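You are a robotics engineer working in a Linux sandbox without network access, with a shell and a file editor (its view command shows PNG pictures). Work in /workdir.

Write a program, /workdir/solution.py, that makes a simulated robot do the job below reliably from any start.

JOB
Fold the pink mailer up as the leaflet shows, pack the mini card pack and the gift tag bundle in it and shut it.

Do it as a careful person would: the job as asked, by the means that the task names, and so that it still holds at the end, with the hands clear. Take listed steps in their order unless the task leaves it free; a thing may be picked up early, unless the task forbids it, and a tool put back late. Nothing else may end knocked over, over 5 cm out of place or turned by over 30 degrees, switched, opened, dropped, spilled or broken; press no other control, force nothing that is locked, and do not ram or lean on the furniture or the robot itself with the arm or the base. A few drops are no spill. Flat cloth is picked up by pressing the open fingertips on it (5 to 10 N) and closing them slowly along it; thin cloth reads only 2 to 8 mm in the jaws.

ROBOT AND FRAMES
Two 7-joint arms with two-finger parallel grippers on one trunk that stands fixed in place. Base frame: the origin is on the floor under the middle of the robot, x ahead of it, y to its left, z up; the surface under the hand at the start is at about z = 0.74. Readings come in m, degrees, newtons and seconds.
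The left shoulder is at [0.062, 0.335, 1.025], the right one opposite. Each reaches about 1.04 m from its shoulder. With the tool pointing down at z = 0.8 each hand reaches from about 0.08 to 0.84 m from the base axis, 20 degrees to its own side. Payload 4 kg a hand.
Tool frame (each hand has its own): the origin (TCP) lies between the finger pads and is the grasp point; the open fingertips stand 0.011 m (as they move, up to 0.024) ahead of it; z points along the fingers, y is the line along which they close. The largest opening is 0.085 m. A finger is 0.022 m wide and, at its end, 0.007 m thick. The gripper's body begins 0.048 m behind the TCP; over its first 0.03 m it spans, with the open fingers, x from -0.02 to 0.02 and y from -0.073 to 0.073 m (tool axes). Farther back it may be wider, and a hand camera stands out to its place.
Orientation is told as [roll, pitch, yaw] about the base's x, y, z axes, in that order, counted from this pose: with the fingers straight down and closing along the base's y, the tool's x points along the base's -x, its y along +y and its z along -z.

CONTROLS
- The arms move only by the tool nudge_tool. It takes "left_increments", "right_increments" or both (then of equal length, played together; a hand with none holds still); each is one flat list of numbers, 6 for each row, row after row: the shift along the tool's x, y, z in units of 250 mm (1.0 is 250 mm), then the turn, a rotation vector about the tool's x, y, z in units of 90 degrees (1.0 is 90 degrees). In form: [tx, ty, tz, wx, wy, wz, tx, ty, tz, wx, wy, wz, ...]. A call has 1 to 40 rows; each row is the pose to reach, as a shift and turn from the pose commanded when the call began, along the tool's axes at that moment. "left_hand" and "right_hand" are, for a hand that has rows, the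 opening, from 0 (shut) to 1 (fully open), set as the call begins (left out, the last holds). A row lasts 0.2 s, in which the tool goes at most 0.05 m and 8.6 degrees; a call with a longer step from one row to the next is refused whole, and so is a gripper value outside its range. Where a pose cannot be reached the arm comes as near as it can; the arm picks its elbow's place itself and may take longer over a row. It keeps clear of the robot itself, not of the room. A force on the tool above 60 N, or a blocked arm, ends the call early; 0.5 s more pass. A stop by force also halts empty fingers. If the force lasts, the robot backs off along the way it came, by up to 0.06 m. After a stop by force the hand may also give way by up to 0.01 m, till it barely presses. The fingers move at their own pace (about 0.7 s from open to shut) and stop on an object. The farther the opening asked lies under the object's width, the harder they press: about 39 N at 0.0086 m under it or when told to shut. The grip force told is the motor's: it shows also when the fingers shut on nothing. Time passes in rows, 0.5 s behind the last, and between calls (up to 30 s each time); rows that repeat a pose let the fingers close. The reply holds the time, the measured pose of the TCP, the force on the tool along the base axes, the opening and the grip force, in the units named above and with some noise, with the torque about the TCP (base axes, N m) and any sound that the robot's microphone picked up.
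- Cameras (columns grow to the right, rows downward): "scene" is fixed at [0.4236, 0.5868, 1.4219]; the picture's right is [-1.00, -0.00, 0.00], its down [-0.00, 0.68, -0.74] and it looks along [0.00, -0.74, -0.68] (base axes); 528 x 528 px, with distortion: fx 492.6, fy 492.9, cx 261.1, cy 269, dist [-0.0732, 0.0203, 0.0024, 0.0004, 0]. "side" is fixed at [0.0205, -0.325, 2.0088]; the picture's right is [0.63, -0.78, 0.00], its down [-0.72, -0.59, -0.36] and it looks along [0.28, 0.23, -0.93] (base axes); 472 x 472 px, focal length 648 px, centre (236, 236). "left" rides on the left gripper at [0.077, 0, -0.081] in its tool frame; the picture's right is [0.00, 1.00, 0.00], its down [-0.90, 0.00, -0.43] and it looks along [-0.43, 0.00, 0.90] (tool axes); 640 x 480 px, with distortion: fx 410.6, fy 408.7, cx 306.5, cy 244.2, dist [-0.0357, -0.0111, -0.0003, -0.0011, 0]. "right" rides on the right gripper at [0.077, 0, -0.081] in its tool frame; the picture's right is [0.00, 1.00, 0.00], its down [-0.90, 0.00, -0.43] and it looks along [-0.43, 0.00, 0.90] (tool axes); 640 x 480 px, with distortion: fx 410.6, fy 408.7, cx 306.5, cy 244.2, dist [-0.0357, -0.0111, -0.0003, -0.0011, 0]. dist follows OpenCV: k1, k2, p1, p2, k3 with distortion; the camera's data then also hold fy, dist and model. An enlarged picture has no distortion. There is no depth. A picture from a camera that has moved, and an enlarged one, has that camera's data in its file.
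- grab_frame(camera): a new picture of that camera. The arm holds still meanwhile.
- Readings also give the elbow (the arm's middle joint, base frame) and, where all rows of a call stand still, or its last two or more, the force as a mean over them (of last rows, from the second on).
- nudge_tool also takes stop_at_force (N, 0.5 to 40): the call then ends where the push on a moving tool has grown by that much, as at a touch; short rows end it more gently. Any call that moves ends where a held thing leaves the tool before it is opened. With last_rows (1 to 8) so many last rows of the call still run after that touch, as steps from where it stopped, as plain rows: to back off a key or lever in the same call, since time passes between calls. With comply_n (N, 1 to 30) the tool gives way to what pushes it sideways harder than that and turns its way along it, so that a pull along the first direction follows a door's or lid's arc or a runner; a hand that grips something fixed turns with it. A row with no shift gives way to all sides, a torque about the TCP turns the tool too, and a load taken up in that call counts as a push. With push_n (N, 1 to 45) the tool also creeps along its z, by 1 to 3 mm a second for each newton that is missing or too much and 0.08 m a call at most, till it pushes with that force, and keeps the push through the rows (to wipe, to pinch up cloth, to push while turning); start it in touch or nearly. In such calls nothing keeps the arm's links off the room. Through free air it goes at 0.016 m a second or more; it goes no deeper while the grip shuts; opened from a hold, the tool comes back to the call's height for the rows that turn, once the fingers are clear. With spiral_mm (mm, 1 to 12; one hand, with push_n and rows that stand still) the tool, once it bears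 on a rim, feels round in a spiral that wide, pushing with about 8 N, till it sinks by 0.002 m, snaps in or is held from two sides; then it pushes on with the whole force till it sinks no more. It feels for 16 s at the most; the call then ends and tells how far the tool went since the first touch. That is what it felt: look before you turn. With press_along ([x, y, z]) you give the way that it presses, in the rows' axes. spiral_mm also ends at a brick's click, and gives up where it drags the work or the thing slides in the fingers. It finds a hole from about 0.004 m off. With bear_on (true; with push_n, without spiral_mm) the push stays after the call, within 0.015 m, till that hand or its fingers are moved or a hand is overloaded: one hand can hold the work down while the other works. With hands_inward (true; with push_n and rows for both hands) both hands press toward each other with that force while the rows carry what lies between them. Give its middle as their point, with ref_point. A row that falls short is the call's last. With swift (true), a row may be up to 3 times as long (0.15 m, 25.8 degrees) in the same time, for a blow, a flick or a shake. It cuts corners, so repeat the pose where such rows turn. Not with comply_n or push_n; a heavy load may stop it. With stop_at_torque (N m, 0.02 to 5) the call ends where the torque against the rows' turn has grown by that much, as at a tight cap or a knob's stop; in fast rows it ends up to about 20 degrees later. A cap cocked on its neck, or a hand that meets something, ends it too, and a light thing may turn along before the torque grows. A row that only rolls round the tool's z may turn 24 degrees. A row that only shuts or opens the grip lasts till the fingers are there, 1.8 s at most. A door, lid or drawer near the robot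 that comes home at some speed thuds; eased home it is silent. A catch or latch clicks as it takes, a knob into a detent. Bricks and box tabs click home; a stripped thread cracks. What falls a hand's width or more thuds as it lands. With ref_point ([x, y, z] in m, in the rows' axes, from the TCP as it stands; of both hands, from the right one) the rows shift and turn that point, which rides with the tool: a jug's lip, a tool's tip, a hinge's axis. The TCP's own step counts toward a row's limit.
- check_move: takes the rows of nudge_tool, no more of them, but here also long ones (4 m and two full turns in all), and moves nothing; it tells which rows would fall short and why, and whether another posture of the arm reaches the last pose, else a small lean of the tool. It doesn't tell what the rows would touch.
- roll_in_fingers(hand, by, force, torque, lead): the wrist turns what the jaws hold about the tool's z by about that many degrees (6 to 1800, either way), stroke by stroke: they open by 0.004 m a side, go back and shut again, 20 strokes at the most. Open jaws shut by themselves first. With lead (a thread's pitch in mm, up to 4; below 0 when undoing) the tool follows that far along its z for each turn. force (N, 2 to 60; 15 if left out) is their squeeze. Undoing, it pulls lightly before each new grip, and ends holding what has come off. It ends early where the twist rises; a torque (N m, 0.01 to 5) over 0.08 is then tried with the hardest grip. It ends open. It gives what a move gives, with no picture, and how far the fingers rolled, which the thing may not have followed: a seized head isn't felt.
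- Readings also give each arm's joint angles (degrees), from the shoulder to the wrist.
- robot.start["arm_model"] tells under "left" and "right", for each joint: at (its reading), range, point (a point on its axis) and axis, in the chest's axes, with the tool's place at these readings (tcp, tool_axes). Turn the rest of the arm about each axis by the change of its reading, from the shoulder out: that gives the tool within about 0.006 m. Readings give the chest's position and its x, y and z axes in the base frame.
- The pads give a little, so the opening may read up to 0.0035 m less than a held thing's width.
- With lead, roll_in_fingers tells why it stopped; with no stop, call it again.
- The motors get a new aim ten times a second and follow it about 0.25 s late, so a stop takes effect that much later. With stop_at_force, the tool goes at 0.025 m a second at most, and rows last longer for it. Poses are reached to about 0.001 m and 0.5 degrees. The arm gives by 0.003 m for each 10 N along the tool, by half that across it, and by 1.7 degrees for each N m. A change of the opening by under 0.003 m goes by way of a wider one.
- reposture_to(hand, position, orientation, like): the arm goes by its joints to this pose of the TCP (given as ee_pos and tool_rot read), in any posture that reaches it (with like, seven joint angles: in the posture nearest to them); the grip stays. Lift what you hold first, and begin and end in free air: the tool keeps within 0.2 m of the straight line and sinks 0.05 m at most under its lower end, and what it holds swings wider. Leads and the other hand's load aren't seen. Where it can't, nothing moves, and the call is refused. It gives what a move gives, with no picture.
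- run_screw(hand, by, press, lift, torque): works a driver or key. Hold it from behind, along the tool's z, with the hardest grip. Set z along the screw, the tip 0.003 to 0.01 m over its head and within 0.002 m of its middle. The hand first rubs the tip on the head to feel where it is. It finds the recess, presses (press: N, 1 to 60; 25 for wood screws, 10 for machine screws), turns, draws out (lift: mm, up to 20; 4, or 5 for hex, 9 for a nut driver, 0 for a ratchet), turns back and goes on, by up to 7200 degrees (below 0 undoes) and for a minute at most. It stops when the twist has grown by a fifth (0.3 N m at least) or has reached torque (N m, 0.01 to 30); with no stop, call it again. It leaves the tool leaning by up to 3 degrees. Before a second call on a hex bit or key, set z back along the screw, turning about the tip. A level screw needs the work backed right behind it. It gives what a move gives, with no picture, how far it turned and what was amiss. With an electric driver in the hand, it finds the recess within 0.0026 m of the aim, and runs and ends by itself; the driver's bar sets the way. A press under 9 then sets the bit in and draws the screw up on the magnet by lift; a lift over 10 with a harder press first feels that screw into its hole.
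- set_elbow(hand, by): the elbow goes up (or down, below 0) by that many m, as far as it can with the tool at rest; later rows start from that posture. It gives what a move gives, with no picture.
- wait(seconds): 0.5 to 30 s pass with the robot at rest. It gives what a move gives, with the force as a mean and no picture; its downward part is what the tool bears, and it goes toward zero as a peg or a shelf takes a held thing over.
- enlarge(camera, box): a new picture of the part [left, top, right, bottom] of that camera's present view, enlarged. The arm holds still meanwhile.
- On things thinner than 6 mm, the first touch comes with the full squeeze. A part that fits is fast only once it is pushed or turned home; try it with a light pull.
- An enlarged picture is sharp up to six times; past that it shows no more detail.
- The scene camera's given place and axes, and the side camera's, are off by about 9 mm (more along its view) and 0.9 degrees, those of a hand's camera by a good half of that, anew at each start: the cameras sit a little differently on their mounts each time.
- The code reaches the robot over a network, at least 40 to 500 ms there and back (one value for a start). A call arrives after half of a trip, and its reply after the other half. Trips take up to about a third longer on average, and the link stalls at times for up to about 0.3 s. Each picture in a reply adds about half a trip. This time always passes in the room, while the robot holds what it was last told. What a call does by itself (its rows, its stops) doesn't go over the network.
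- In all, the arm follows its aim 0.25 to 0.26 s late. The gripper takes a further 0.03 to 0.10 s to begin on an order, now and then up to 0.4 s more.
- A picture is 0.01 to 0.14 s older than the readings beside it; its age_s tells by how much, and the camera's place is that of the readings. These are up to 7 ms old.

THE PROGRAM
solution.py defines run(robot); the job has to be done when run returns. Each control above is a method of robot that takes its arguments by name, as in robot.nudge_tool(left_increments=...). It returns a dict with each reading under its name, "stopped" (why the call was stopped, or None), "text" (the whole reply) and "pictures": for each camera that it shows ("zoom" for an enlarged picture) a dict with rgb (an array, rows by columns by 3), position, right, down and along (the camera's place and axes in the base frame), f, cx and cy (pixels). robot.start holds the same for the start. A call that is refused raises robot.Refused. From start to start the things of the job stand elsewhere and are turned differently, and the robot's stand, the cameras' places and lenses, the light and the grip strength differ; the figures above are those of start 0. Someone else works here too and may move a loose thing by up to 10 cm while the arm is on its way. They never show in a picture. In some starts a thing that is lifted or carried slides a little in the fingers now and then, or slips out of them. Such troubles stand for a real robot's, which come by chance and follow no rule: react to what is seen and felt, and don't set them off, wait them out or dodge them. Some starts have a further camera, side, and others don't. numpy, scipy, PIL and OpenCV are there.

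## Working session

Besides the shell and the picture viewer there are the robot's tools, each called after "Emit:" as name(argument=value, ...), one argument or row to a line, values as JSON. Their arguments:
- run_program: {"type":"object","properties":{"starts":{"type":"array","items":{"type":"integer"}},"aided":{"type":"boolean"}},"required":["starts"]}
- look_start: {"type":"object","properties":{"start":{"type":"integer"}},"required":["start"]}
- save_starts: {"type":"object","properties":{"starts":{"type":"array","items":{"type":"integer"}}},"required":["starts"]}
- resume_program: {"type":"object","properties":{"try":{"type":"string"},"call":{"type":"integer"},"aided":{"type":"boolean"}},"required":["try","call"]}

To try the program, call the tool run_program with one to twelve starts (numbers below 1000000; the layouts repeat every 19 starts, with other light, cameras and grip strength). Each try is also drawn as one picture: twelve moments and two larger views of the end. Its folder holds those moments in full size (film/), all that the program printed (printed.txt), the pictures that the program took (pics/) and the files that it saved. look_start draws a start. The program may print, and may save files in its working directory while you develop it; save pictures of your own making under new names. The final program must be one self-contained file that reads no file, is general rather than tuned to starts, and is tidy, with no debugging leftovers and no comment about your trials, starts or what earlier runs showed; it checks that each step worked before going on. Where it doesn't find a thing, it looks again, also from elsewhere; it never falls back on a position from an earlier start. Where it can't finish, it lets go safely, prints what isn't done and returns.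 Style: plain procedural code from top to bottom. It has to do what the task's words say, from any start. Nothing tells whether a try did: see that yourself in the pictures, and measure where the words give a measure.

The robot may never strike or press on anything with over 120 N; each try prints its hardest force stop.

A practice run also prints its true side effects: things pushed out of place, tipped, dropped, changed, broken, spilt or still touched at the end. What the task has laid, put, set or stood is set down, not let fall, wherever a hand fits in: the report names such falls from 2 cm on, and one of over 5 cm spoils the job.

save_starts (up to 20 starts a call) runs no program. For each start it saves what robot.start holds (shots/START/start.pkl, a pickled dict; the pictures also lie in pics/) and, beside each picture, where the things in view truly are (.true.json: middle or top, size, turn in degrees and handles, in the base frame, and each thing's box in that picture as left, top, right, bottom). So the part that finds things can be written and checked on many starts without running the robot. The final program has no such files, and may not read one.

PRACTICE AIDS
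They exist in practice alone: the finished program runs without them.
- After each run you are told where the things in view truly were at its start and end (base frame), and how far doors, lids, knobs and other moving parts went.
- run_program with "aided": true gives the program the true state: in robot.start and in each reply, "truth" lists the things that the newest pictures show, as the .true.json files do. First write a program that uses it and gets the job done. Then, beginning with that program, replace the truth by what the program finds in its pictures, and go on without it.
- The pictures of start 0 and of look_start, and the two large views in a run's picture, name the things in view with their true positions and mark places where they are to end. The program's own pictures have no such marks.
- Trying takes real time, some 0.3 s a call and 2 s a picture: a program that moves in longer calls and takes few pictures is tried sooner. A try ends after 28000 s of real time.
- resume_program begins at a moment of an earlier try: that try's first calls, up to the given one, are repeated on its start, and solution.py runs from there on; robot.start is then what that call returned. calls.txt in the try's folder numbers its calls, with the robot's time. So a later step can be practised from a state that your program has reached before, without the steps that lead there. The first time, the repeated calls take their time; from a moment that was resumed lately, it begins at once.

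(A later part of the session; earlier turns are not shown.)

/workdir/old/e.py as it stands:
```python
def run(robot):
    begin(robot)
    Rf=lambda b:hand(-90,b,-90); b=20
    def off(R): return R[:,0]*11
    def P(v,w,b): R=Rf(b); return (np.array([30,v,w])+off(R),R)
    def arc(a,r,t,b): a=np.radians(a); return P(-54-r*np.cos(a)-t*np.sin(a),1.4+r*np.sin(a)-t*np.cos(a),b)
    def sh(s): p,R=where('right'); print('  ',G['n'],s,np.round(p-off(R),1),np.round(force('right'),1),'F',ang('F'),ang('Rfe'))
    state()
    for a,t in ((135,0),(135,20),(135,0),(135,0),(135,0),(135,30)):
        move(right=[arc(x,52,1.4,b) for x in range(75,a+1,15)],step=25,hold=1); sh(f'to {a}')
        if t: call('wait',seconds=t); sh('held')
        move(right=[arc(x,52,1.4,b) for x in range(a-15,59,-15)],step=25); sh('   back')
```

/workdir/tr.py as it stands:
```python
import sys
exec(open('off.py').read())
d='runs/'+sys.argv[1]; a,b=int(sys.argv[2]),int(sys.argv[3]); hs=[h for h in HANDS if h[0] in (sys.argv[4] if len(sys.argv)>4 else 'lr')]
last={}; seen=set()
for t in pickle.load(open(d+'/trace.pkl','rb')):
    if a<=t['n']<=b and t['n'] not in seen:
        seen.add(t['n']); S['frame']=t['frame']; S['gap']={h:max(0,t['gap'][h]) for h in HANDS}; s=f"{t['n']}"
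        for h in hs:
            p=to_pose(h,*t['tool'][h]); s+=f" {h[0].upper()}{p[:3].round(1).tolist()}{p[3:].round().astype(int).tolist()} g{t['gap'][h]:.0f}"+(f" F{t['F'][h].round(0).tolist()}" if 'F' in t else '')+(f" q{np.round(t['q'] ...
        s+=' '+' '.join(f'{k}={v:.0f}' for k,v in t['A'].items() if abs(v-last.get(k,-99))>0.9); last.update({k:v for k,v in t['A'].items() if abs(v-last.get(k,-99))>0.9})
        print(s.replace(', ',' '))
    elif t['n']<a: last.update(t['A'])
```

```bash
cd /workdir; cat b_vision.py; cat c_find.py
```

```text
# ---------------------------------------------------------------- the mailer's shape

def oblong(u0, u1, v0, v1):
    return [(u0, v0), (u1, v0), (u1, v1), (u0, v1)]


EAR = [(0, 3), (46, 3), (50, 6), (50, 41), (25, 55.2), (0, 57)]
WING = [(0, 2.8), (10.8, 4.6), (22.8, 11.7), (35.6, 24.6), (50, 46.6), (50, 80.6), (0, 98.4)]
TUCK = [(0, -72.5), (37, -72.5), (46.6, -66.2), (53, -56.4), (53, 56.4), (46.6, 66.2), (37, 72.5), (0, 72.5)]
FLAPS = [("front", "base", (0, -54), (0, -1), oblong(0, 58.9, -85, 85)),
         ("back", "base", (0, 54), (0, 1), oblong(0, 59, -85, 85)),
         ("lid", "back", (59, 0), (1, 0), oblong(0, 104.5, -77, 77)),
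         ("tuck", "lid", (104.5, 0), (1, 0), TUCK)]
for name, sign in SIDE.items():
    FLAPS += [(name + " front ear", "front", (0, 85 * sign), (0, sign), EAR),
              (name + " back ear", "back", (0, 85 * sign), (0, sign), EAR),
              (name + " wing", "lid", (0, 77 * sign), (0, sign), WING),
              (name + " outer", "base", (88.3 * sign, 0), (sign, 0), oblong(0, 59.1, -55.3, 55.3)),
              (name + " top", name + " outer", (59.1, 0), (1, 0), oblong(0, 6.6, -51.6, 51.6)),
              (name + " inner", name + " top", (6.6, 0), (1, 0), [(0, -51.6), (57.3, -48.3), (57.3, 48.3), (0, 51.6)])]
ITEM_HEIGHT = 18
CANDLES = [(0.92, 0), (0.51, -0.62), (0.13, -1), (-0.57, -0.52), (-0.54, 0.46), (0.25, 0.62)]
ITEMS = {"mini card pack": {"width": 55,
                  "print": [((10.4 * i - 29.1, 10.4 * i - 22.9, -6.3, 13.5 - i % 2 * 2.5), colour) for i, colour in enumerate(CANDLES)]
                  + [((10.4 * i - 28, 10.4 * i - 24, 15.3 - i % 2 * 2.5, 21.3 - i % 2 * 2.5), (0.3, -0.8)) for i in range(6)]},
         "gift tag bundle": {"width": 48,
                   "print": [((-42, 34, -24, 24), (0.2, -0.27)), ((30, 42, -16, 16), (0.2, -0.27)),
                             ((-25.3, 10.3, -24, 24), (-0.5, -0.02)), ((-19, 4, -10, 12), (-0.3, -0.02))]}}


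def panels(box, folds):
    """Origin, axes and outline of each panel in the base frame; box is x, y, z and yaw."""
    placed = {"base": (box[:3] + W * CARD / 2, turn(W, box[3]), np.array(oblong(-88.3, 88.3, -54, 54)))}
    for name, parent, hinge, outward, outline in FLAPS:
        origin, axes, _ = placed[parent]
        outward, angle = np.array([*outward, 0.0]), folds.get(name, 0)
        own = np.array([outward * cos(angle) + W * sin(angle), np.abs(outward[[1, 0, 2]]),
                        W * cos(angle) - outward * sin(angle)]).T
        placed[name] = origin + axes[:, :2] @ hinge, axes @ own, np.array(outline, float)
    return placed


def corners(panel):
    origin, axes, outline = panel
    return origin + outline @ axes[:, :2].T


# ---------------------------------------------------------------- seeing

def camera(view, mount=None):
    """Place and axes of the camera that took a view, with the error of its mount taken out."""
    mount = S["mount"][view["hand"]] if mount is None else mount
    return view["place"] + view["axes"] @ mount[:3], view["axes"] @ turn(mount[3:], 1)


def project(view, points, mount=None):
    place, axes = camera(view, mount)
    rays = (points - place) @ axes
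    return rays[..., :2] / np.maximum(rays[..., 2:], 5) * view["focal"] + view["centre"]


def sample(image, pixels, outside=0):
    """The image's values at these pixels."""
    flat = pixels.reshape(-1, 2)
    values = map_coordinates(image, [flat[:, 1], flat[:, 0]], order=1, cval=outside, output=float)
    return values.reshape(pixels.shape[:-1])


def hand_parts(hand):
    """Corner points of the fingers and the body of a hand, in the base frame."""
    half, ahead = max(width(hand), 0) / 2, tip_ahead(max(width(hand), 0))
    finger = [(12, half, 0), (12, half + 14, 0), (15, half - 3, 45), (15, half + 32, 45), (21, 0, 95), (21, 70, 95)]
    parts = [[(s * x, t * y, h) for x, y, h in finger for s in (-1, 1)] for t in (-1, 1)]
    parts.append([(x, y, h) for x in (-57, 100) for y in (-48, 48) for h in (90, 330)])
    tcp, axes = measured(hand)
    return [tcp + (np.array(part) * [1, 1, -1] + W * ahead) @ axes.T for part in parts]


def make_view(hand, picture, parts):
    focal, centre = np.array([picture["f"], picture.get("fy", picture["f"])]), np.array([picture["cx"], picture["cy"]])
    lens = np.array([[focal[0], 0, centre[0]], [0, focal[1], centre[1]], [0, 0, 1]])
    rgb = cv2.undistort(np.asarray(picture["rgb"], np.float32), lens, np.asarray(picture.get("dist", np.zeros(5)), float))
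    view = {"hand": hand, "focal": focal, "centre": centre, "rgb": rgb, "place": np.array(picture["position"]) * 1000,
            "axes": np.array([picture["right"], picture["down"], picture["along"]]).T}
    soft = cv2.GaussianBlur(rgb, (0, 0), 1.2)
    hidden = np.zeros(rgb.shape[:2], np.uint8)
    place, axes = camera(view)
    for part in parts:
        part = part[(part - place) @ axes[:, 2] > 15]
        if len(part) > 2:
            cv2.fillConvexPoly(hidden, cv2.convexHull(project(view, part).astype(np.int32)), 1)
    view["seen"] = (cv2.dilate(hidden, np.ones((13, 13))) == 0) & (soft.max(axis=2) > 32)
    view["card"] = np.where(np.log(soft + 12) @ [1, -2, 1] > 0.16, 1, -1).astype(np.float32) * view["seen"]
    view["tint"] = cv2.GaussianBlur(rgb, (0, 0), 0.8) @ np.float32([1, -1.5, 0.5])
    return view


def look(hand):
    picture = call("grab_frame", camera=hand)["pictures"][hand]
    return make_view(hand, picture, hand_parts(hand)[:2] + hand_parts(OTHER[hand]))


def silhouette(view, placed):
    mask = np.zeros(view["seen"].shape, np.uint8)
    for panel in placed.values():
        points = np.vstack([corners(panel) + panel[1][:, 2] * side * CARD / 2 for side in (-1, 1)])
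        cv2.fillConvexPoly(mask, cv2.convexHull(np.round(project(view, points) * 16).astype(np.int32)), 1, shift=4)
    return mask


def search(score, spots, centre, yaw, stages):
    """Best score, centre and yaw of a set of spots, over ever finer grids of shifts and turns."""
    for reach, stride, swing, notch in stages:
        shifts = np.mgrid[-reach:reach + 0.1:stride, -reach:reach + 0.1:stride, 0:1].reshape(3, -1).T
        best = (-np.inf,)
        for angle in yaw + np.arange(-swing, swing + 0.1, notch):
            scores = score(centre + shifts[:, None] + spots @ turn(W, angle).T)
            best = max(best, (scores.max(), angle, scores.argmax()))
        centre, yaw = centre + shifts[best[2]], best[1]
    return best[0], centre, wrap(yaw)


def search_box(views, box, folds, reach, swing):
    """The place near the given one at which the mailer's panels cover the most pink."""
    def score(points):
        votes = np.array([sample(view["card"], project(view, points)) for view in views])
        return (votes.sum(axis=0) / np.maximum(np.abs(votes).sum(axis=0), 1)).sum(axis=1)

    grid, spots = np.mgrid[-84:110:14, -77:110:14].reshape(2, -1).T.astype(float), []
    for origin, axes, outline in panels(np.zeros(4), folds).values():
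        inside = [cv2.pointPolygonTest(outline.astype(np.float32), tuple(point), False) > 0 for point in grid]
        spots += list(origin + grid[inside] @ axes[:, :2].T)
    pivot = np.mean(spots, axis=0) * [1, 1, 0]
    _, centre, yaw = search(score, spots[::3] - pivot, box[:3] + turn(W, box[3]) @ pivot, box[3], [(reach, 16, swing, 6)])
    _, centre, yaw = search(score, spots - pivot, centre, yaw, [(12, 4, 6, 1.5)])
    return np.r_[centre - turn(W, yaw) @ pivot, yaw]


def in_sight(placed, place, points):
    """Which of these points no panel hides from a camera."""
    clear = np.ones(len(points), bool)
    for origin, axes, outline in placed.values():
        eye, ends = (place - origin) @ axes, (points - origin) @ axes
        for i in np.flatnonzero(ends[:, 2] * np.sign(eye[2]) < -2):
            hit = ends[i] + (eye - ends[i]) * ends[i, 2] / (ends[i, 2] - eye[2])
            clear[i] &= cv2.pointPolygonTest(outline.astype(np.float32), (float(hit[0]), float(hit[1])), False) < 0
    return clear


def find_edges(view, placed, span):
    """Where the picture shows the panels' edges: panel, point on it, pixel and its normal."""
    mask, place, found = silhouette(view, placed).astype(np.float32), camera(view)[0], []
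    offsets = np.arange(-span - 3, span + 3.1, 0.5)
    for index, (name, (origin, axes, outline)) in enumerate(placed.items()):
        points, tangents = [], []
        for a, b in zip(outline, np.roll(outline, -1, axis=0)):
            length = np.linalg.norm(b - a)
            for along in np.arange(3, length - 2, 4):
                points.append([*(a + (b - a) * along / length), np.sign((place - origin) @ axes[:, 2]) * CARD / 2])
                tangents.append([*(b - a) / length, 0])
        points = np.array(points)
        pixels = project(view, origin + points @ axes.T)
        normals = (project(view, origin + (points + tangents) @ axes.T) - pixels)[:, ::-1] * [1, -1]
        normals /= np.linalg.norm(normals, axis=1, keepdims=True) + 1e-9
        normals *= np.sign(((pixels - project(view, corners(placed[name]).mean(axis=0))) * normals).sum(axis=1))[:, None]
        lines = pixels[:, None] + offsets[:, None] * normals[:, None]
        card, tint = sample(view["card"], lines), sample(view["tint"], lines)
        rim = ((project(view, origin + points * [1, 1, -1] @ axes.T) - pixels) * normals).sum(axis=1)
        pale_cut = (name.endswith(("ear", "wing", "tuck", "front")) and name not in S["locked"]) & (rim > 2.5) & (points[:, 0] > 3)
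        usable = (pale_cut | (sample(mask, lines[:, offsets >= 4], 1).max(axis=1) == 0)) & (np.abs(card[:, [0, -1]]).min(axis=1) == 1)
        usable[usable] = in_sight(placed, place, origin + points[usable] @ axes.T)
        fall = (tint[:, :-2] - tint[:, 2:]) * (card[:, :-2] != 0) * (card[:, 2:] != 0)
        crossing = np.zeros(fall.shape, bool)
        crossing[:, 5:-5] = (card[:, :-12] > 0) & (np.minimum(card[:, 9:-3], card[:, 12:]) < 0) & (fall[:, 5:-5] > 1)
        for i in np.flatnonzero(usable & crossing.any(axis=1)):
            k = np.argmax(fall[i] * crossing[i] / (1 + (offsets[1:-1] / span) ** 2))
            weights = np.maximum(fall[i, k - 2:k + 3] - fall[i, k] / 2, 1e-6)
            found.append((index, points[i], pixels[i] + normals[i] * np.average(offsets[k - 1:k + 4], weights=weights), normals[i]))
    return [np.array(column) for column in zip(*found)]


def fit_box(views, box, folds, mounts=(), spans=(14, 8, 4, 3)):
    """Fit the mailer's place, its folds and the named camera mounts to the edges in the views."""
    free = [name for name in folds if name not in S["locked"]]
    first = np.r_[box[[0, 1, 3]], [folds[name] for name in free], np.ravel([S["mount"][hand] for hand in mounts])]
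    prior = np.r_[first[:3 + len(free)], np.zeros(6 * len(mounts))]
    slack = np.r_[30, 30, 15, [4] * len(free), [2, 2, 2, 0.2, 0.2, 0.2] * len(mounts)]
    bounds = np.r_[[np.inf] * 3, [12] * len(free), [np.inf] * 6 * len(mounts)]

    def unpack(x):
        for i, hand in enumerate(mounts):
            S["mount"][hand] = x[3 + len(free) + 6 * i:][:6].copy()
        return np.array([x[0], x[1], box[2], x[2]]), {**folds, **dict(zip(free, x[3:]))}

    def misses(x):
        placed = panels(*unpack(x)).values()
        result = []
        for view, (index, points, pixels, normals) in edges:
            origins, axes = (np.array([panel[i] for panel in placed])[index] for i in (0, 1))
            result.append(((project(view, origins + np.einsum("nij,nj->ni", axes, points)) - pixels) * normals).sum(axis=1))
        return np.concatenate(result + [(x - prior) / slack])

    x, count = first, 0
    for span in spans:
        placed = panels(*unpack(x))
        edges = [(view, find_edges(view, placed, span)) for view in views]
        edges = [(view, found) for view, found in edges if found]
        if not edges:
            return *unpack(first), 0
        fit = least_squares(misses, x, bounds=(first - bounds, first + bounds), loss="cauchy", f_scale=span / 5, x_scale=slack, max_nfev=15)
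        x, count = fit.x, int((np.abs(fit.fun[:-len(x)]) < 1.5).sum())
    return *unpack(x), count


def pink_covered(views, box, folds):
    """Pink pixels less other pixels within the mailer's outline."""
    placed = panels(box, folds)
    return sum(view["card"][silhouette(view, placed) > 0].sum() for view in views)


def fit_folded(views, box, folds, unsure):
    """Place and folds of a partly folded mailer; the unsure folds may be far from the given angles."""
    fitted, doubt = dict(folds), abs(pink_covered(views, box, folds)) / 4000
    for name in unsure:
        fitted[name] = max(np.arange(-40, 125, 4.0), key=lambda angle: pink_covered(views, box, {**fitted, name: angle})
                           - doubt * min(abs(angle - folds[name]), 30))
    return fit_box(views, box, fitted)


def on_plane(view, pixels, height):
    """Where the rays through these pixels meet a level plane."""
    place, axes = camera(view)
    rays = np.c_[(pixels - view["centre"]) / view["focal"], np.ones(len(pixels))] @ axes.T
    return place + rays * (height - place[2]) / np.minimum(rays[:, 2:], -0.05)


def find_item(view, item, floor):
    """Centre and yaw of an item's top face, told by its printed colours; None if the view doesn't show it."""
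    logs = np.log(cv2.GaussianBlur(view["rgb"], (0, 0), 1.2) + 12)
    chroma = [logs[..., 0] - logs[..., 1], logs[..., 2] - logs[..., 1]]
    spots = np.mgrid[-46:47:4, -30:31:4, 0:1].reshape(3, -1).T.astype(float)
    wanted = np.zeros((2, len(spots)))
    for (u0, u1, v0, v1), colour in item["print"]:
        cover = [np.clip(np.minimum(spots[:, i] - low, high - spots[:, i]) / 3 + 0.5, 0, 1)
                 for i, low, high in ((0, u0, u1), (1, v0, v1))]
        wanted += (np.array(colour)[:, None] - wanted) * cover[0] * cover[1]
    wanted -= wanted.mean(axis=1, keepdims=True)

    def score(points):
        pixels = project(view, points)
        errors = sum((sample(channel, pixels) - goal).var(axis=1) for channel, goal in zip(chroma, wanted))
        return 1 - errors / wanted.var(axis=1).sum()

    bluish = (chroma[0] < np.median(chroma[0][view["seen"] & (view["card"] < 0)]) - 0.3) & view["seen"]
    _, _, stats, middles = cv2.connectedComponentsWithStats(cv2.dilate(bluish.astype(np.uint8), np.ones((11, 11))))
    seeds = [middles[i] for i in np.argsort(-stats[1:, 4])[:3] + 1 if stats[i, 4] > 220]
    stages = [(20, 4, 175, 10), (4, 1, 8, 2), (1, 0.5, 2, 0.5)]
    found = [search(score, spots, seed, 0, stages) for seed in on_plane(view, np.reshape(seeds, (-1, 2)), floor + ITEM_HEIGHT)]
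    best = max(found, key=lambda result: result[0], default=(0,))
    return np.r_[best[1], best[2], best[0]] if best[0] > 0.45 else None


def leaflet_foot(views, box):
    """How far ahead the leaflet's foot stands, told by its pink drawings; None if the views show none."""
    nearest = []
    for view in views:
        mailer = cv2.dilate(silhouette(view, panels(box, {})), np.ones((21, 21)))
        drawings = cv2.morphologyEx(((view["card"] > 0) & (mailer == 0)).astype(np.uint8), cv2.MORPH_OPEN, np.ones((5, 5)))
        for outline in cv2.findContours(drawings, cv2.RETR_EXTERNAL, cv2.CHAIN_APPROX_SIMPLE)[0]:
            points = on_plane(view, outline[:, 0], box[2])[:, :2].astype(np.float32)
            if cv2.contourArea(points) > 700 and points[:, 0].min() > 550:
                nearest.append(points[:, 0].min())
    return min(nearest) - 25 if nearest else None


def block(view, box, *ranges):
    """The pixels covered by a block that stands square to the mailer."""
    mask = np.zeros(view["seen"].shape, np.uint8)
    points = box[:3] + np.reshape(np.meshgrid(*ranges), (3, -1)).T @ turn(W, box[3]).T
    return cv2.fillConvexPoly(mask, cv2.convexHull(project(view, points).astype(np.int32)), 1)


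def mismatch(views, box, folds):
    """Pixels in which the views and the mailer's shape disagree, as a share of those that it covers."""
    placed, wrong, covered = panels(box, folds), 0, 1
    for view in views:
        mask = silhouette(view, placed) > 0
        near = block(view, box, (-230, 230), (-130, 130), (0, 70))
        packed = block(view, box, (-78, 78), (-52, 52), (3, 21)) * S["packing"]
        wrong += (mask & (packed == 0) & (view["card"] < 0)).sum() + (~mask & (near > 0) & (view["card"] > 0)).sum()
        covered += (mask & view["seen"]).sum()
    return wrong / covered


# ---------------------------------------------------------------- finding things

WORK_X = 467
READY = [-22, 16, -42, 92, 12, 76, 156]
LOOKOUT = np.array([175, 35, 185, 12, 22, 14.0])
AT_LID = np.array([200, 35, 220, 12, 42, 14.0])
ASIDE = np.array([260, 0, 240, 20, 0, 0.0])
SIDELONG = np.array([195, 5, 115, 0, 62, 0.0])


def get_ready(hands=HANDS):
    """Bring hands high above the table, each to its own side and in the posture that the job starts from."""
    table_frame()
    low = [hand for hand in hands if aim(hand)[2] < 230]
    if low:
        move({hand: [np.r_[aim(hand)[:2], 290, aim(hand)[3:]]] for hand in low})
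    waiting = list(hands)
    for hand in list(hands) * 2:
        if hand in waiting and reposture(hand, np.array([230, 430, 290, 0, 0, 0.0]), READY):
            waiting.remove(hand)
    if waiting:
        raise Failed("the arms could not take their starting posture")


def survey():
    """Find the mailer, the items and the leaflet; where one is missed, look from elsewhere."""
    views, S["foot"] = [], None
    for spots in ([(230, 430, 290, 0, 0, 20), (150, 500, 290, 0, 0, 0)],
                  [(400, 450, 290, 40, 0, 20), (400, 560, 290, 40, 0, 0)],
                  [(130, 380, 290, 0, 0, 25), (130, 620, 290, 0, 0, 0)]):
        for spot in spots:
            move({hand: [spot] for hand in HANDS}, gaps={hand: 85 for hand in HANDS}, rest=1)
            views += [look(hand) for hand in HANDS]
        box, _, edges = fit_box(views[-4:], search_box(views[-4:], S["box"], {}, 240, 177), {})
        if edges < 80:
            continue
        S["box"], S["foot"] = box, leaflet_foot(views, box)
        for name, item in ITEMS.items():
            found = [place for place in (find_item(view, item, box[2]) for view in views) if place is not None]
            if found:
                S["items"][name] = max(found, key=lambda place: place[4])
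        if S["foot"] and len(S["items"]) == len(ITEMS):
            return
    raise Failed("the mailer, the leaflet or an item was not found")


def locate(hands, *unsure, pose=LOOKOUT):
    """Look at the mailer with these hands and bring its place and its folds up to date."""
    use_frame(S["box"])
    for lift in (0, 60, 120):
        move({hand: [shifted(pose, 0, 0, lift)] for hand in hands}, gaps={hand: 85 for hand in hands}, rest=1)
        views = [look(hand) for hand in hands]
        box, folds = S["box"], S["folds"]
        for reach in (12, 12, 128, 12):
            box, folds, edges = fit_folded(views, search_box(views, box, folds, reach, reach // 12 * 6), folds, unsure)
            if edges > 60 and mismatch(views, box, folds) < 0.12:
                S["box"], S["folds"] = box, folds
                use_frame(box)
                return views
    raise Failed("the mailer was lost from sight")


def feel_height(hand, point):
    """The height at which the shut fingers touch something, coming down on a point."""
    move({hand: [(point[0], point[1], point[2] + 40, 0, 0, 0), (point[0], point[1], point[2] + 14, 0, 0, 0)]}, gaps={hand: 0})
    move({hand: [shifted(aim(hand), 0, 0, -30)]}, step=2, stop_at_force=3)
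    height = where(hand)[2]
    let_up(hand, 40)
    return height


def calibrate():
    """Find the table's height by touch, and the cameras' mounts from views all round the flat mailer."""
    use_frame(S["box"])
    S["box"][2] += feel_height("right", (120, 0, CARD)) - CARD
    for attempt in range(3):
        use_frame(S["box"])
        views = []
        for hand in HANDS:
            move({hand: [(210, 50, 240, 20, 0, 5)], OTHER[hand]: [(270, 20, 240, 20, 0, 0)]}, gaps={hand: 85}, rest=1)
            views.append(look(hand))
            for pose in (LOOKOUT, (-30, 10, 220, 0, 0, 10), (0, 150, 170, 90, 0, 0), (70, 30, 220, 180, 0, 0)):
                move({hand: [pose]}, rest=1)
                views.append(look(hand))
            move({hand: [(270, 20, 240, 20, 0, 0)]})
        S["box"] = fit_box(views, search_box(views, S["box"], {}, 112, 30), {}, mounts=HANDS, spans=(30, 20, 10, 5, 3, 3))[0]
        if max(mismatch([view], S["box"], {}) for view in views) < 0.05:
            use_frame(S["box"])
            return
        S["mount"] = {hand: np.zeros(6) for hand in HANDS}
    raise Failed("the views of the mailer did not agree")


# ---------------------------------------------------------------- the items

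def hand_for(name):
    middle = S["box"][1] if S["packing"] else 0
    return "left" if S["items"][name][1] > middle else "right"


def grip_twist(hand, yaw):
    """The twist at which the jaws close across an item."""
    return (-SIDE[hand] * yaw - 25) % 180 + 25


def pick(name):
    """Grip an item from above and lift it just clear; returns the hand."""
    item = ITEMS[name]
    for attempt in range(6):
        table_frame()
        hand, place = hand_for(name), S["items"][name]
        above = over(hand, place, 125, grip_twist(hand, place[3]))
        move({hand: [np.r_[aim(hand)[:2], max(aim(hand)[2], 125), aim(hand)[3:]], above]}, gaps={hand: 85}, rest=1)
        seen = find_item(look(hand), item, S["box"][2])
        if seen is None or seen[4] < 0.7:
            seek(name)
            continue
        S["items"][name] = seen
        twist = above[3] + wrap(grip_twist(hand, seen[3]) - above[3], 180)
        if np.linalg.norm(seen[:2] - place[:2]) > 25 or abs(twist - above[3]) > 15:
            continue
        grip = at(over(hand, seen, 8)[:3], twist, x=-10)
        move({hand: [shifted(grip, 0, 0, 22)]}, gaps={hand: item["width"] + 26})
        if move({hand: [grip]}, step=6, stop_at_force=8):
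            move({}, gaps={hand: item["width"] - 8}, rest=2)
            S["carrying"] = hand
            if move({hand: [shifted(grip, 0, 0, 12)]}, step=10) and holds(hand, name):
                return hand
        let_go(hand, name)
    raise Failed("the %s could not be picked up" % name)


def holds(hand, name):
    return abs(width(hand) - ITEMS[name]["width"] + 1) < 4


def let_go(hand, name, margin=20, way=(0, 0, 60)):
    S["carrying"] = None
    move({}, gaps={hand: ITEMS[name]["width"] + margin}, rest=1)
    move({hand: [shifted(aim(hand), *way)]}, step=25)


def seek(name):
    """Look for an item round where it was last seen, then over the whole table."""
    last = S["items"][name]
    for point in (last, last[:2] - [70, 0], (420, 330), (420, -330), (420, 100), (420, -100), (560, 280), (560, -280)):
        table_frame()
        hand = "left" if point[1] > 0 else "right"
        move({hand: [np.r_[aim(hand)[:2], 260, aim(hand)[3:]], over(hand, point, 260, 30, 0, 12)]}, gaps={hand: 85}, rest=1)
        seen = find_item(look(hand), ITEMS[name], S["box"][2])
        if seen is not None:
            S["items"][name] = seen
            return
        move({hand: [over(hand, (420, -300 * SIDE[hand]), 260, 30)]})
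    raise Failed("the %s was not found" % name)


def clear_the_middle():
    """Set the items far enough aside for the mailer to be turned and folded."""
    for name in ITEMS:
        for attempt in range(4):
            place = S["items"][name]
            if abs(place[1]) > 345:
                break
            hand = pick(name)
            goal = np.array([min(S["items"][name][0], S["foot"] - 150), -385 * SIDE[hand]])
            here = aim(hand)
            there = over(hand, goal, here[2], here[3])
            if move({hand: [there]}, step=30) and holds(hand, name):
                move({hand: [shifted(there, 0, 0, -20)]}, step=5, stop_at_force=4)
                S["items"][name][:2] = goal
                let_go(hand, name)
            else:
                let_go(hand, name)
                seek(name)
        else:
            raise Failed("the %s could not be set aside" % name)


# ---------------------------------------------------------------- moving the mailer

def on_card(points):
    """Whether all these points of the table lie well inside the flat mailer."""
    mask = np.zeros((600, 600), np.uint8)
    for panel in panels(np.zeros(4), {}).values():
        cv2.fillConvexPoly(mask, np.int32(corners(panel)[:, :2] + 300), 1)
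    mask = cv2.erode(cv2.morphologyEx(mask, cv2.MORPH_CLOSE, np.ones((7, 7))), np.ones((25, 25)))
    return sample(mask, (points - S["box"][:2]) @ turn(W, S["box"][3])[:2, :2] + 300).min() > 0


def drag(pivot, shift, angle, radii):
    """Press both hands on the mailer and draw it along; it follows them only in part."""
    box = S["box"]
    centre = box[:2] + turn(W, box[3])[:2, :2] @ pivot
    times = np.linspace(0, 1, 9)

    def spots(radius, phase, lead, share):
        return np.array([[centre + (t * share - lead) * shift
                          + turn(W, phase + angle * (t * share - 0.5))[:2, :2] @ [0, -SIDE[hand] * radius]
                          for t in times] for hand in HANDS])

    plans = [(radius, phase, lead) for radius in radii for phase in (0, 10, -10, 20, -20) for lead in (0.25, 0)]
    plan = next((plan for plan in plans if on_card(spots(*plan, 0.5).reshape(-1, 2))), (radii[-1], 0, 0.25))
    paths = dict(zip(HANDS, spots(*plan, 1)))
    table_frame()
    move({hand: [over(hand, paths[hand][0], height, 20) for height in (aim(hand)[2] - 20, 9)] for hand in HANDS},
         gaps={hand: 0 for hand in HANDS})
    move({hand: [aim(hand)] for hand in HANDS}, rest=6, push_n=10)
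    move({hand: [over(hand, point, aim(hand)[2], 20) for point in paths[hand][1:]] for hand in HANDS}, step=12, push_n=10)
    move({hand: [shifted(where(hand), 0, 0, 40)] for hand in HANDS}, step=20)
    S["box"] = np.array([0, 0, box[2], box[3] + angle / 2])
    S["box"][:2] = centre + shift * 0.66 - turn(W, S["box"][3])[:2, :2] @ pivot


def square_up(slack=1):
    """Turn and slide the flat mailer till its lid points away from the robot, short of the leaflet."""
    pivot = np.array([0, 60.0])
    outline = np.vstack([corners(panel)[:, :2] for panel in panels(np.zeros(4), {}).values()]) - pivot
    for stroke in attempts("the mailer could not be turned to face the robot", 16):
        box = S["box"]
        centre = box[:2] + turn(W, box[3])[:2, :2] @ pivot
        error = wrap(-90 - box[3])
        angle = np.clip(error, -40, 40)
        ahead = np.array([outline @ turn(W, box[3] + t * angle)[0, :2] for t in (0.33, 0.67, 1)])
        shift = np.array([min(528, S["foot"] - 20 - ahead.max()), 0]) - centre
        if np.max(np.abs([*shift, error]) / [10, 20, 3]) < slack:
            return stroke
        if np.linalg.norm(shift) > 55:
            angle = 0
        drag(pivot, shift / max(0.66, np.linalg.norm(shift) / 150), angle * 2, range(170, 60, -10))
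        centre = S["box"][:2] + turn(W, S["box"][3])[:2, :2] @ pivot
        move({hand: [over(hand, centre - [0, 130 * SIDE[hand]], 250, 20, 0, 12)] for hand in HANDS},
             gaps={hand: 85 for hand in HANDS}, rest=1)
        views = [look(hand) for hand in HANDS]
        S["box"] = fit_box(views, search_box(views, S["box"], S["folds"], 128, 42), S["folds"])[0]


def within_reach():
    return np.all(np.abs([S["box"][0] - WORK_X, S["box"][1], wrap(S["box"][3] + 90)]) < [18, 25, 6])


def bring_within_reach():
    """With the lid up, draw the mailer by its side panels to where the arms can work all round it."""
    for stroke in attempts("the mailer could not be drawn into place", 8):
        if within_reach():
            return
        shift, error = [WORK_X, 0] - S["box"][:2], wrap(-90 - S["box"][3])
        drag(np.zeros(2), shift / max(0.66, np.linalg.norm(shift) / 100, abs(shift[1]) / 50), np.clip(2 * error, -16, 16), [187])
        locate(HANDS, "back")
```

```bash
cd /workdir; cat c_ops.py; python3 tr.py 069_start3 321 326 r
```

```text
# ---------------------------------------------------------------- folding

def hold_down(hand, pose, newtons):
    """Press the card on the table with the shut fingers, from just above."""
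    move({hand: [shifted(pose, 0, 0, 3)]}, step=20)
    move({hand: [aim(hand)]}, rest=7, press=-W, push_n=newtons, comply_n=2)


def let_up(hand, height=25):
    move({hand: [shifted(where(hand), 0, 0, height)]}, step=15)


def pry(hand, edge, inward, twist, touch, radius, newtons, angles):
    """Bend a flat panel up: press a fingertip's side against its edge and lift it by friction."""
    lean = 6 * inward[:2]
    start = at(edge - 0.7 * W, twist, *lean, *touch)
    move({hand: [shifted(start, *(5 * W - 5 * inward))]}, step=25)
    move({hand: [shifted(start, *(-5 * inward)), shifted(start, *(inward * newtons / 2.4))]}, step=3)
    move({hand: [aim(hand)]}, rest=1, press=inward, push_n=newtons)
    for last in angles:
        first = np.degrees(np.arcsin((where(hand)[2] - start[2] - 0.2 * max(0, force(hand)[2])) / radius))
        here = aim(hand)
        arc = [radius * (inward * (cos(first) - cos(a)) + W * (sin(a) - sin(first)))
               for a in np.linspace(first, last, 3)[1:]]
        middle = (first + last) / 2
        move({hand: [shifted(here, *point) for point in arc]}, step=8,
             press=inward * cos(middle) - W * sin(middle), push_n=newtons)


def crease(hand, direction, newtons):
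    """Keep a fold pressed long enough for the card to take it."""
    move({hand: [aim(hand)]}, rest=9, press=direction, push_n=newtons)
    call("wait", seconds=8)


def behind(u, radius, angle, twist, out, back):
    """Fingertips on the outer face of the back wall or lid, with the wall at this angle."""
    return at((u, 54 + radius * cos(angle) + 1.4 * sin(angle), 1.4 + radius * sin(angle) - 1.4 * cos(angle)),
              twist, out, back, x=-11)


def before(u, radius, angle, back):
    """Fingertips on the outer face of the front wall, with the wall at this angle."""
    return at((u, -54 - radius * cos(angle) - 1.4 * sin(angle), 1.4 + radius * sin(angle) - 1.4 * cos(angle)),
              0, 0, back, x=-11)


def start_front_wall():
    on_base = at((-25, 35, 6.3), 0, 24, 10)
    move({"left": [shifted(on_base, 0, 0, 30)], "right": [at((28, -120, 25), 0, 0, 6, x=-11)]},
         gaps={"left": 0, "right": 0})
    hold_down("left", on_base, 34)
    pry("right", np.array([28, -113, 0.0]), V, 0, (-11, 0), 59, 12, (10, 21, 33))
    move({"right": [shifted(aim("right"), 0, -24, -6)]}, step=10)
    let_up("left", 35)
    S["folds"]["front"] = 14


def raise_back_wall():
    on_wall, on_base = at((10, -96, 6.3), 0, 15), at((45, -22, 6.3), 0, 25)
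    move({"right": [at((200, 40, 100), 135), at((160, 178, 50), 270, 40, x=-11)],
          "left": [shifted(on_wall, 60, 0, 80), shifted(on_wall, 0, 0, 30)]}, gaps={"left": 0, "right": 0})
    move({"left": [shifted(on_wall, 0, 0, 14)]})
    move({"left": [shifted(on_wall, 0, 0, -5)]}, step=5)
    move({"right": [at((140, 178, 19), 270, 45, x=-11), at((116, 178, 20), 270, 45, x=-11)]}, step=15)
    move({"right": [at((98, 172, 52), 270, 58, x=-11)]}, step=15)
    move({"right": [at((70, 162, 75), 258, 70, 8, x=-11)]}, step=15)
    move({"left": [shifted(on_wall, 0, 0, 28), shifted(on_base, 0, 0, 28)]}, step=20)
    hold_down("left", on_base, 25)
    path = [behind(70, 125, 50, 228, 72, 24), behind(68, 120, 70, 200, 60, 24), behind(65, 115, 90, 180, 50, 15)]
    for pose in path:
        move({"right": [pose]}, step=20)
    move({"right": [behind(68, 120, 70, 190, 55, 18), behind(72, 125, 47, 200, 68, 25)]}, step=20)
    let_up("left")
    move({"left": [shifted(on_base, 110, -10, 70)]})
    S["folds"].update(back=47, lid=0)


def overfold_back_wall():
    on_side = at((180, -10, 6.3), 0, 20)
    move({"left": [shifted(on_side, 0, 0, 25)]}, gaps={"left": 0})
    hold_down("left", on_side, 34)
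    if aim("right")[3] < 150:
        move({"right": [at((240, 20, 160), 90, 15), at((200, 150, 100), 180, 45, 10), behind(65, 110, 55, 180, 55, 20)]},
             gaps={"right": 0})
    move({"right": [behind(68, 120, 70, 190, 55, 18), behind(65, 110, 92, 180, 48, 15),
                    behind(60, 75, 115, 180, 35, 5), behind(50, 54, 128, 180, 25, 0), behind(50, 52, 139, 180, 25, 0)]}, step=20)
    crease("right", -sin(18) * V - cos(18) * W, 21)
    move({"right": [behind(50, 54, 132, 180, 25, 0), behind(55, 60, 115, 180, 30, 8), behind(62, 90, 95, 180, 42, 14), behind(65, 110, 72, 180, 50, 18)]}, step=20)
    let_up("left")
    move({"right": [at((200, 110, 110), 180, 40, 10), at((240, 20, 160), 90, 15)]})
    S["folds"].update({"back": 87, "left back ear": -16, "right back ear": -16})


def raise_front_wall():
    on_base = at((60, 22, 8.5), 0, 52, -4)
    move({"left": [shifted(on_base, 110, -25, 60), shifted(on_base, 60, -15, 25), shifted(on_base, 0, 0, 12)],
          "right": [at((120, -110, 80), 0), at((35, -125, 25), 0, 0, -20, x=-11)]}, gaps={"left": 0, "right": 0})
    hold_down("left", on_base, 25)
    move({"right": [at((35, -123, 8.3), 0, 0, -20, x=-11), at((35, -108, 8.3), 0, 0, -20, x=-11)]}, step=8)
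    move({"right": [before(35, 52, a, -20) for a in (20, 35, 50, 65, 80, 95, 110, 125, 138)]}, step=15)
    crease("right", sin(18) * V - cos(18) * W, 20)
    move({"right": [before(35, 52, a, -20) for a in (135, 120, 100, 80, 60)]}, step=20)
    move({"right": [at((80, -110, 70), 0, 0, -14), at((160, -60, 130), 5, 10)]})
    S["folds"].update({"front": 88, "left front ear": -25, "right front ear": -25})


def on_ear(end, angle, out, back, height=15):
    """Fingertips on the outer face of the front (end -1) or back (end 1) ear, with the ear at this angle."""
    reach = 1.4 + 11 * abs(cos(angle)) + 5 * abs(sin(angle))
    return np.array([85 + 32 * cos(angle) + reach * sin(angle), end * (57 - 32 * sin(angle) + reach * cos(angle)),
                     height, 0, out, back])


def fold_ears(hand):
    front = [on_ear(-1, *row) for row in ((-45, 0, -14), (0, 0, -14), (30, 10, -11), (60, 25, -5), (90, 35, 0),
                                          (125, 38, 2), (150, 40, 4), (172, 40, 5))]
    back = [on_ear(1, *row, 19) for row in ((-45, 58, 18), (0, 58, 18), (30, 58, 10), (60, 58, 0), (90, 58, -8),
                                            (125, 58, -14), (155, 57, -19), (180, 57, -20))]
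    move({hand: [shifted(front[0], 45, 0, 90), shifted(front[0], 0, -10, 50), front[0]]}, gaps={hand: 0})
    move({hand: front[1:]}, step=20)
    move({hand: [front[6], front[5], front[4], shifted(front[4], 35, 10, 5), shifted(back[3], 55, 0, 10),
                 shifted(back[0], 55, 0, 10), back[0]]}, step=35)
    move({hand: back[1:]}, step=20)
    move({hand: [back[6], back[5], back[4], shifted(back[4], 45, -10, 10), (180, 0, 80, 0, 35, 0)]}, step=30)
    S["folds"].update({hand + " front ear": 88, hand + " back ear": 88})


def grip_front_wall(hand):
    grip = np.array([40, -55.8, 36, 90, 25, -3.0])
    move({hand: [np.array([140, -30, 105, 30, 25, -5]), shifted(grip, 25, 0, 55)]}, gaps={hand: 44})
    move({hand: [grip]}, step=25)
    move({}, gaps={hand: 0}, rest=2)


def leave_front_wall(hand):
    move({}, gaps={hand: 30})
    move({hand: [shifted(aim(hand), 25, 0, 55), np.array([170, -40, 105, 30, 20, -5])]})


def straighten_back_wall():
    move({"left": [(185, 30, 90, 0, 50, 10), (170, 108, 105, 0, 52, 24), (105, 108, 110, 0, 52, 24)]}, gaps={"left": 0})
    move({"left": [np.array([105, 58, 110, 0, 52, 24])]}, step=15)
    move({"left": [np.array([110, 85, 110, 0, 52, 24]), np.array([180, 80, 105, 0, 45, 15]), np.array([215, 30, 120, 5, 20, 5])]})
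    S["folds"]["back"] = 87


def raise_side(hand):
    move({hand: [at((225, 0, 60), 0, 0, y=7), at((222, 0, 25), 0, -6, y=7)]}, gaps={hand: 0})
    pry(hand, np.array([211.3, 0, 0.0]), -U, 0, (0, 7), 61, 8, (12, 28, 44, 58))
    move({hand: [shifted(aim(hand), 20, 0, -8), at((228, 0, 45), 0, 5, y=7)]}, step=15)
    S["folds"][hand + " inner"] = 21


def under_side(angle, radius, out, gap):
    """The back of the inner finger under the side panels, which are raised to this angle."""
    return at((88.3 + radius * cos(angle) + 3 * sin(angle), 0, 1.4 + radius * sin(angle)), 0, out, -angle / 11, y=gap / 2 + 7)


def roll_side(hand):
    """Raise the side wall over the ears and roll its inner panel down into the box."""
    move({hand: [at((228, 0, 90), 0, 20, y=7), at((226, 0, 30), 0, 25, y=7)]}, gaps={hand: 0})
    move({hand: [at((222, 0, 11), 0, 30, y=7), at((200, 0, 12), 0, 35, y=7), under_side(15, 90, 35, 0), under_side(30, 90, 35, 0),
                 under_side(45, 90, 35, 0), under_side(60, 86, 30, 0)]}, step=20)
    move({hand: [under_side(62, 86, 28, 44)]}, gaps={hand: 44})
    spiral = [at((u, 0, w), 0, out, -8, y=22) for u, w, out in
              ((87, 83, 18), (76, 81, 18), (67, 76, 18), (60, 66, 18), (56, 55, 15), (55, 42, 10), (58, 29, 5), (63, 20, 0))]
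    move({hand: [under_side(75, 84, 22, 44)] + spiral}, step=10)


def crease_strip(hand):
    """Press on the top of a side wall that has sprung open, so that its top strip takes the fold."""
    path = [(88.3 + radius * cos(54), 0, 1.4 + radius * sin(54), 90, 36, -8) for radius in (100, 72, 49)]
    move({hand: [(150, 0, 130, 45, 25, 0)] + path[:2]}, gaps={hand: 0})
    move({hand: path[2:]}, step=6)
    call("wait", seconds=8)
    move({hand: [path[0], (165, 0, 125, 0, 35, -8)]})


def on_side(angle, radius, out, gap):
    """The outer finger's pad on the side wall, which is raised to this angle."""
    return at((88.3 + radius * cos(angle) + 1.4 * sin(angle), 0, 1.4 + radius * sin(angle) - 1.4 * cos(angle)),
              0, out, -8, y=-gap / 2)


def roll_side_again(hand):
    """Raise a sprung side wall with the outer finger and roll its inner panel down with the other."""
    move({hand: [on_side(32, 75, 40, 60)]}, gaps={hand: 60})
    move({hand: [on_side(*row, 60) for row in ((40, 50, 45), (60, 45, 50), (75, 45, 55), (90, 45, 55))]}, step=15)
    move({hand: [on_side(90, 43, 55, 40)]}, gaps={hand: 40})
    move({hand: [on_side(*row, 40) for row in ((90, 34, 52), (90, 27, 40), (90, 21, 25), (89, 18, 10))]
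          + [(85, 0, 20, 0, 0, -8)]}, step=10)


def latch_side(hand):
    """Squeeze the double wall and press it down; tell whether both its tabs have clicked into the floor."""
    top = np.array([84, 0, 70, 0, 0, -8.0])
    move({}, gaps={hand: 0}, rest=1)
    move({}, gaps={hand: 26})
    move({hand: [shifted(top, 0, 0, 3)]}, step=25)
    move({hand: [top]}, gaps={hand: 0})
    for newtons in (24, 40):
        if S["clicks"] < 2:
            move({hand: [aim(hand)]}, rest=12, press=-W, push_n=newtons, comply_n=2)
    let_up(hand, 20)
    return S["clicks"] >= 2


def lid_plane(height):
    """How far back the upright lid stands at this height."""
    back, lid = S["folds"]["back"], S["folds"]["lid"]
    return 54 + 59 * cos(back) + (height - 60) * cos(back + lid)


def grip_lid(hand):
    grip = np.array([59, lid_plane(96), 96, 90, 85, 0.0])
    move({hand: [np.array([190, 0, 120, 45, 40, 0]), shifted(grip, 90, 0, 8)]}, gaps={hand: 60})
    move({hand: [grip]}, step=30)
    move({}, gaps={hand: 0}, rest=2)


def leave_lid(hand):
    move({}, gaps={hand: 40})
    move({hand: [shifted(aim(hand), 100, 0, 10), (190, 0, 120, 45, 40, 0)]})


def on_tuck(plane, angle, x):
    """Fingertips on the outer face of the tuck flap of the upright lid, with the flap at this angle."""
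    return at((0, plane - 37 * sin(angle) + 1.4 * cos(angle), 164.9 + 37 * cos(angle) + 1.4 * sin(angle)), 0, x=x)


def fold_tuck(hand):
    """Crease the tuck flap, but only so far that it still springs out a little."""
    path = [on_tuck(aim(OTHER[hand])[1], angle, x) for angle, x in ((0, 11), (30, 11), (60, 11), (90, 0), (108, -11))]
    move({hand: [np.array([120, -10, 200, 0, 0, 0]), shifted(path[0], 50, -30, 40), shifted(path[0], 0, 18, 35),
                 shifted(path[0], 0, 18)]}, gaps={hand: 0})
    move({hand: path}, step=15)
    move({hand: [path[-2], shifted(path[-3], 0, 5, 20)]}, step=20)
    move({hand: [(170, 0, 215, 0, 20, 0)]})
    S["folds"]["tuck"] = 53


def on_wing(angle, out, back):
    """Fingertips on the outer face of a wing of the upright lid, with the wing at this angle."""
    reach = 1.4 + 11 * abs(cos(angle)) + 2 * abs(sin(angle))
    return np.array([77 + 34 * cos(angle) + reach * sin(angle), lid_plane(120) - 34 * sin(angle) + reach * cos(angle),
                     120, 0, out, back])


def fold_wing(hand):
    path = [on_wing(*row) for row in ((-30, 72, 10), (0, 72, 10), (30, 72, 5), (60, 72, 0), (90, 72, -5), (125, 72, -12),
                                      (150, 72, -18), (170, 72, -18))]
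    move({hand: [np.array([175, 0, 150, 0, 50, 0]), shifted(path[0], 60, 10), path[0]]}, gaps={hand: 0})
    move({hand: path[1:]}, step=15)
    call("wait", seconds=3)
    move({hand: [path[6], path[5], path[4], shifted(path[4], 50, -10), (190, 10, 160, 5, 45, 5)]}, step=25)
    S["folds"][hand + " wing"] = 92


def hold_side_wall(hand):
    top = at((84, 0, 61.8), 90, 78, 0, x=-11)
    move({hand: [(190, 0, 120, 45, 40, 0), shifted(top, 60, 0, 25), shifted(top, 0, 0, 12)]}, gaps={hand: 0})
    hold_down(hand, top, 36)


def bears_down(hand):
    return force(hand)[2] > 10


def leave_side_wall(hand):
    let_up(hand, 15)
    move({hand: [shifted(aim(hand), 70, 0, 15), (190, 0, 130, 45, 40, 0)]})


def astride(lid, tuck, back):
    """The near finger of the open hand on the tuck flap; the far one is then behind the lid."""
    both = lid + tuck
    return at((-10, 54 - 104.5 * sin(lid) - 36 * sin(both) + 1.4 * cos(both),
               60.4 + 104.5 * cos(lid) + 36 * cos(both) + 1.4 * sin(both)), 90, 0, back, y=-30)


def close_lid(hand):
    path = [astride(*row) for row in ((0, 52, 24), (0, 85, 24), (10, 100, 24), (20, 105, 26), (30, 106, 25), (45, 108, 10),
                                      (60, 108, -5), (66, 108, -11))]
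    move({hand: [np.array([150, -10, 200, 30, 30, 0]), shifted(path[0], 50, -10, 25, 0, 0, -12), shifted(path[0], 0, 0, 10)]}, gaps={hand: 59})
    move({hand: path}, step=12)
    move({hand: [at((-10, -47, 66.5), 90, 0, -4, y=-30)]}, step=5)
    if not bears_down(OTHER[hand]):
        move({OTHER[hand]: [aim(OTHER[hand])]}, rest=7, press=-W, push_n=36, comply_n=2)
    move({hand: [at((-10, -10, 70.5), 90, 0, -4, y=33), at((-10, -30, 68), 90, 0, -4, y=33)]}, gaps={hand: 66}, step=10)
    S["folds"].update(lid=90, tuck=90)
    S["locked"] += ["tuck", "left wing", "right wing"]


def press_lid(hand):
    """Push the lid home; tell whether it sank below the rim of the box."""
    if aim(hand)[2] > 90:
        move({hand: [(100, -30, 150, 60, 15, 0), at((-10, -36, 95), 90, 0, -4, y=33)]}, gaps={hand: 66})
    move({hand: [at((-10, -36, 63), 90, 0, -4, y=33)]}, step=10)
    move({hand: [aim(hand)]}, rest=8, press=-W, push_n=10)
    depth = where(hand)[2]
    let_up(hand, 70)
    move({hand: [(190, 0, 160, 20, 30, 0)]})
    return depth < 57
321 R[39.8 -25.4 150.2][0 0 0] g85 F[1.0 -0.0 0.0] 
322 R[28.5 -11.2 72.8][19 -9 0] g57 F[0.0 0.0 0.0] 
323 R[29.7 -11.0 21.0][19 -9 0] g57 F[1.0 -1.0 2.0] 
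324 R[29.8 -11.0 21.0][19 -9 0] g57 F[1.0 -1.0 3.0] 
325 R[28.8 -10.6 99.8][19 -9 0] g57 F[1.0 -0.0 -0.0] 
326 R[175.6 34.3 185.3][12 22 14] g85 F[0.0 1.0 0.0] 
```

```bash
cd /workdir; cat runs/069_start3/log.txt | tr '|' '\n' | tail -32; ls runs/069_start3/pics | tail -40; cat e.py
```

```text
 febo pick@260 w54.5 [386 355 22 48] 
 >@262 box[466 0 -91] err[-1.2 1.6 -0.3] m4 
 >@271 box[466 0 -91] err[-1.0 1.7 -0.5] m5 
 lies_inside@273 False [([-126 2 21 -90] [-125 4 18 90 0])] 
 seek@276 [[470 125 179] [458 -385 -111]] 
 >@278 box[466 0 -91] err[-1.1 1.4 -0.3] m4 
 grfrwa.r drbo.r pick@291 w54.4 [123 481 20 179] 
 >@293 box[466 -125 -91] err[-0.9 1.6 -0.5] m4 
 in_fingers@296 -9.655759574116786 [[-170 4 31 -90 0] [274 -9 18 -19 0]] 
 >@302 box[466 -126 -91] err[-0.8 1.2 -0.1] m4 
 lies_inside@304 True [([-35 3 21 -89] [-35 3 21 -89 0])] 
 pick@311 w47.8 [388 452 21 111] 
 >@313 m4 
  ! 316 ['heard: thud'] 
 >@319 box[466 -126 -91] err[-1.3 1.4 -0.2] m4 
 lies_inside@321 True [([-35 4 21 -89] [-35 4 21 -89 0]) ([32 -1 21 72] [32 2 21 72 0])] 
 re.r >@327 box[466 -126 -91] err[-1.1 1.2 -0.2] m4 
 lies_inside@329 True [([-35 4 21 -89] [-35 3 21 -89 0]) ([32 -1 21 71] [32 2 21 72 0])] 
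 >@335 box[466 -126 -91] err[-0.7 1.3 -0.6] m4 
 grfrwa.r drbo.r >@347 box[467 -1 -91] err[-0.9 1.4 -0.4] m4 
 febo grli.l >@352 box[467 -3 -92] err[-0.9 1.7 0.0] m5 B=88/85 lid=-0/5 
 fotu.r >@361 box[468 -3 -91] err[-1.0 1.9 -0.3] m6 B=85 tuck=51 
 hosiwa.l >@366 box[468 -4 -91] err[-1.1 1.4 -0.3] m5 
 fowi.r >@375 box[468 -4 -91] err[-1.2 1.5 -0.2] m5 B=87 Rw=92 
 hosiwa.r >@380 box[469 -5 -91] err[-0.4 1.3 -0.2] m5 
 fowi.l >@389 box[468 -4 -91] err[-1.0 1.3 -0.3] m5 Lw=94 
 hosiwa.r >@394 box[468 -4 -91] err[-0.6 1.7 -0.4] m6 
 clli.l press_lid@402 True 
 >@407 box[468 -3 -91] err[-1.0 2.8 -0.1] m6 B=90 lid=108/91 
 DONE 
 412  STATE lid=91 Lfe=89 Lo=90 Lt=91 Li=89 Lw=93 Rfe=90 Rbe=90 Ro=90 Rt=93 Ri=86 Rw=92 
 box [6.0 469.0 1.0] yaw -91.0 tilt 0
370_right.json
370_right.png
377_right.json
377_right.png
379_right.json
379_right.png
384_left.json
384_left.png
385_right.json
385_right.png
397_left.json
397_left.png
398_right.json
398_right.png
403_right.json
403_right.png
411_left.json
411_left.png
412_right.json
412_right.png
418_right.json
418_right.png
426_left.json
426_left.png
427_right.json
427_right.png
432_left.json
432_left.png
441_left.json
441_left.png
442_right.json
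442_right.png
447_left.json
447_left.png
460_left.json
460_left.png
461_right.json
461_right.png
466_left.json
466_left.png
_ci=carry_in; CNT={}
def carry_in(hand,name,place):
    CNT[name]=CNT.get(name,0)+1
    if CNT[name]==1 and name.startswith('mini'):
        move({hand: [(170, -7, 22, 0, 0, 0),(125,-7,22,0,25,0)]}, step=30); move({hand:[(125,-7,12,0,25,0)]},step=5,stop_at_force=4)
        let_go(hand,name,9,(40,0,60)); return False
    if CNT[name]==1:
        move({hand: [(170, -7, 22, 0, 0, 0),(165,-7,92,0,0,0),(28,-7,92,18,0,0)]}, step=30)
        return False
    return _ci(hand,name,place)
def run(robot):
    start(robot); S['packing']=False; S['locked']+=['left outer','left inner','right outer','right inner']
    try:
        fetch_box(); pack(); shut(); log(*PEND,'DONE')
    except (Failed,robot.Refused) as e: log(*PEND,'FAILED',e); state('scene')
    stand_back(); state('left')
```

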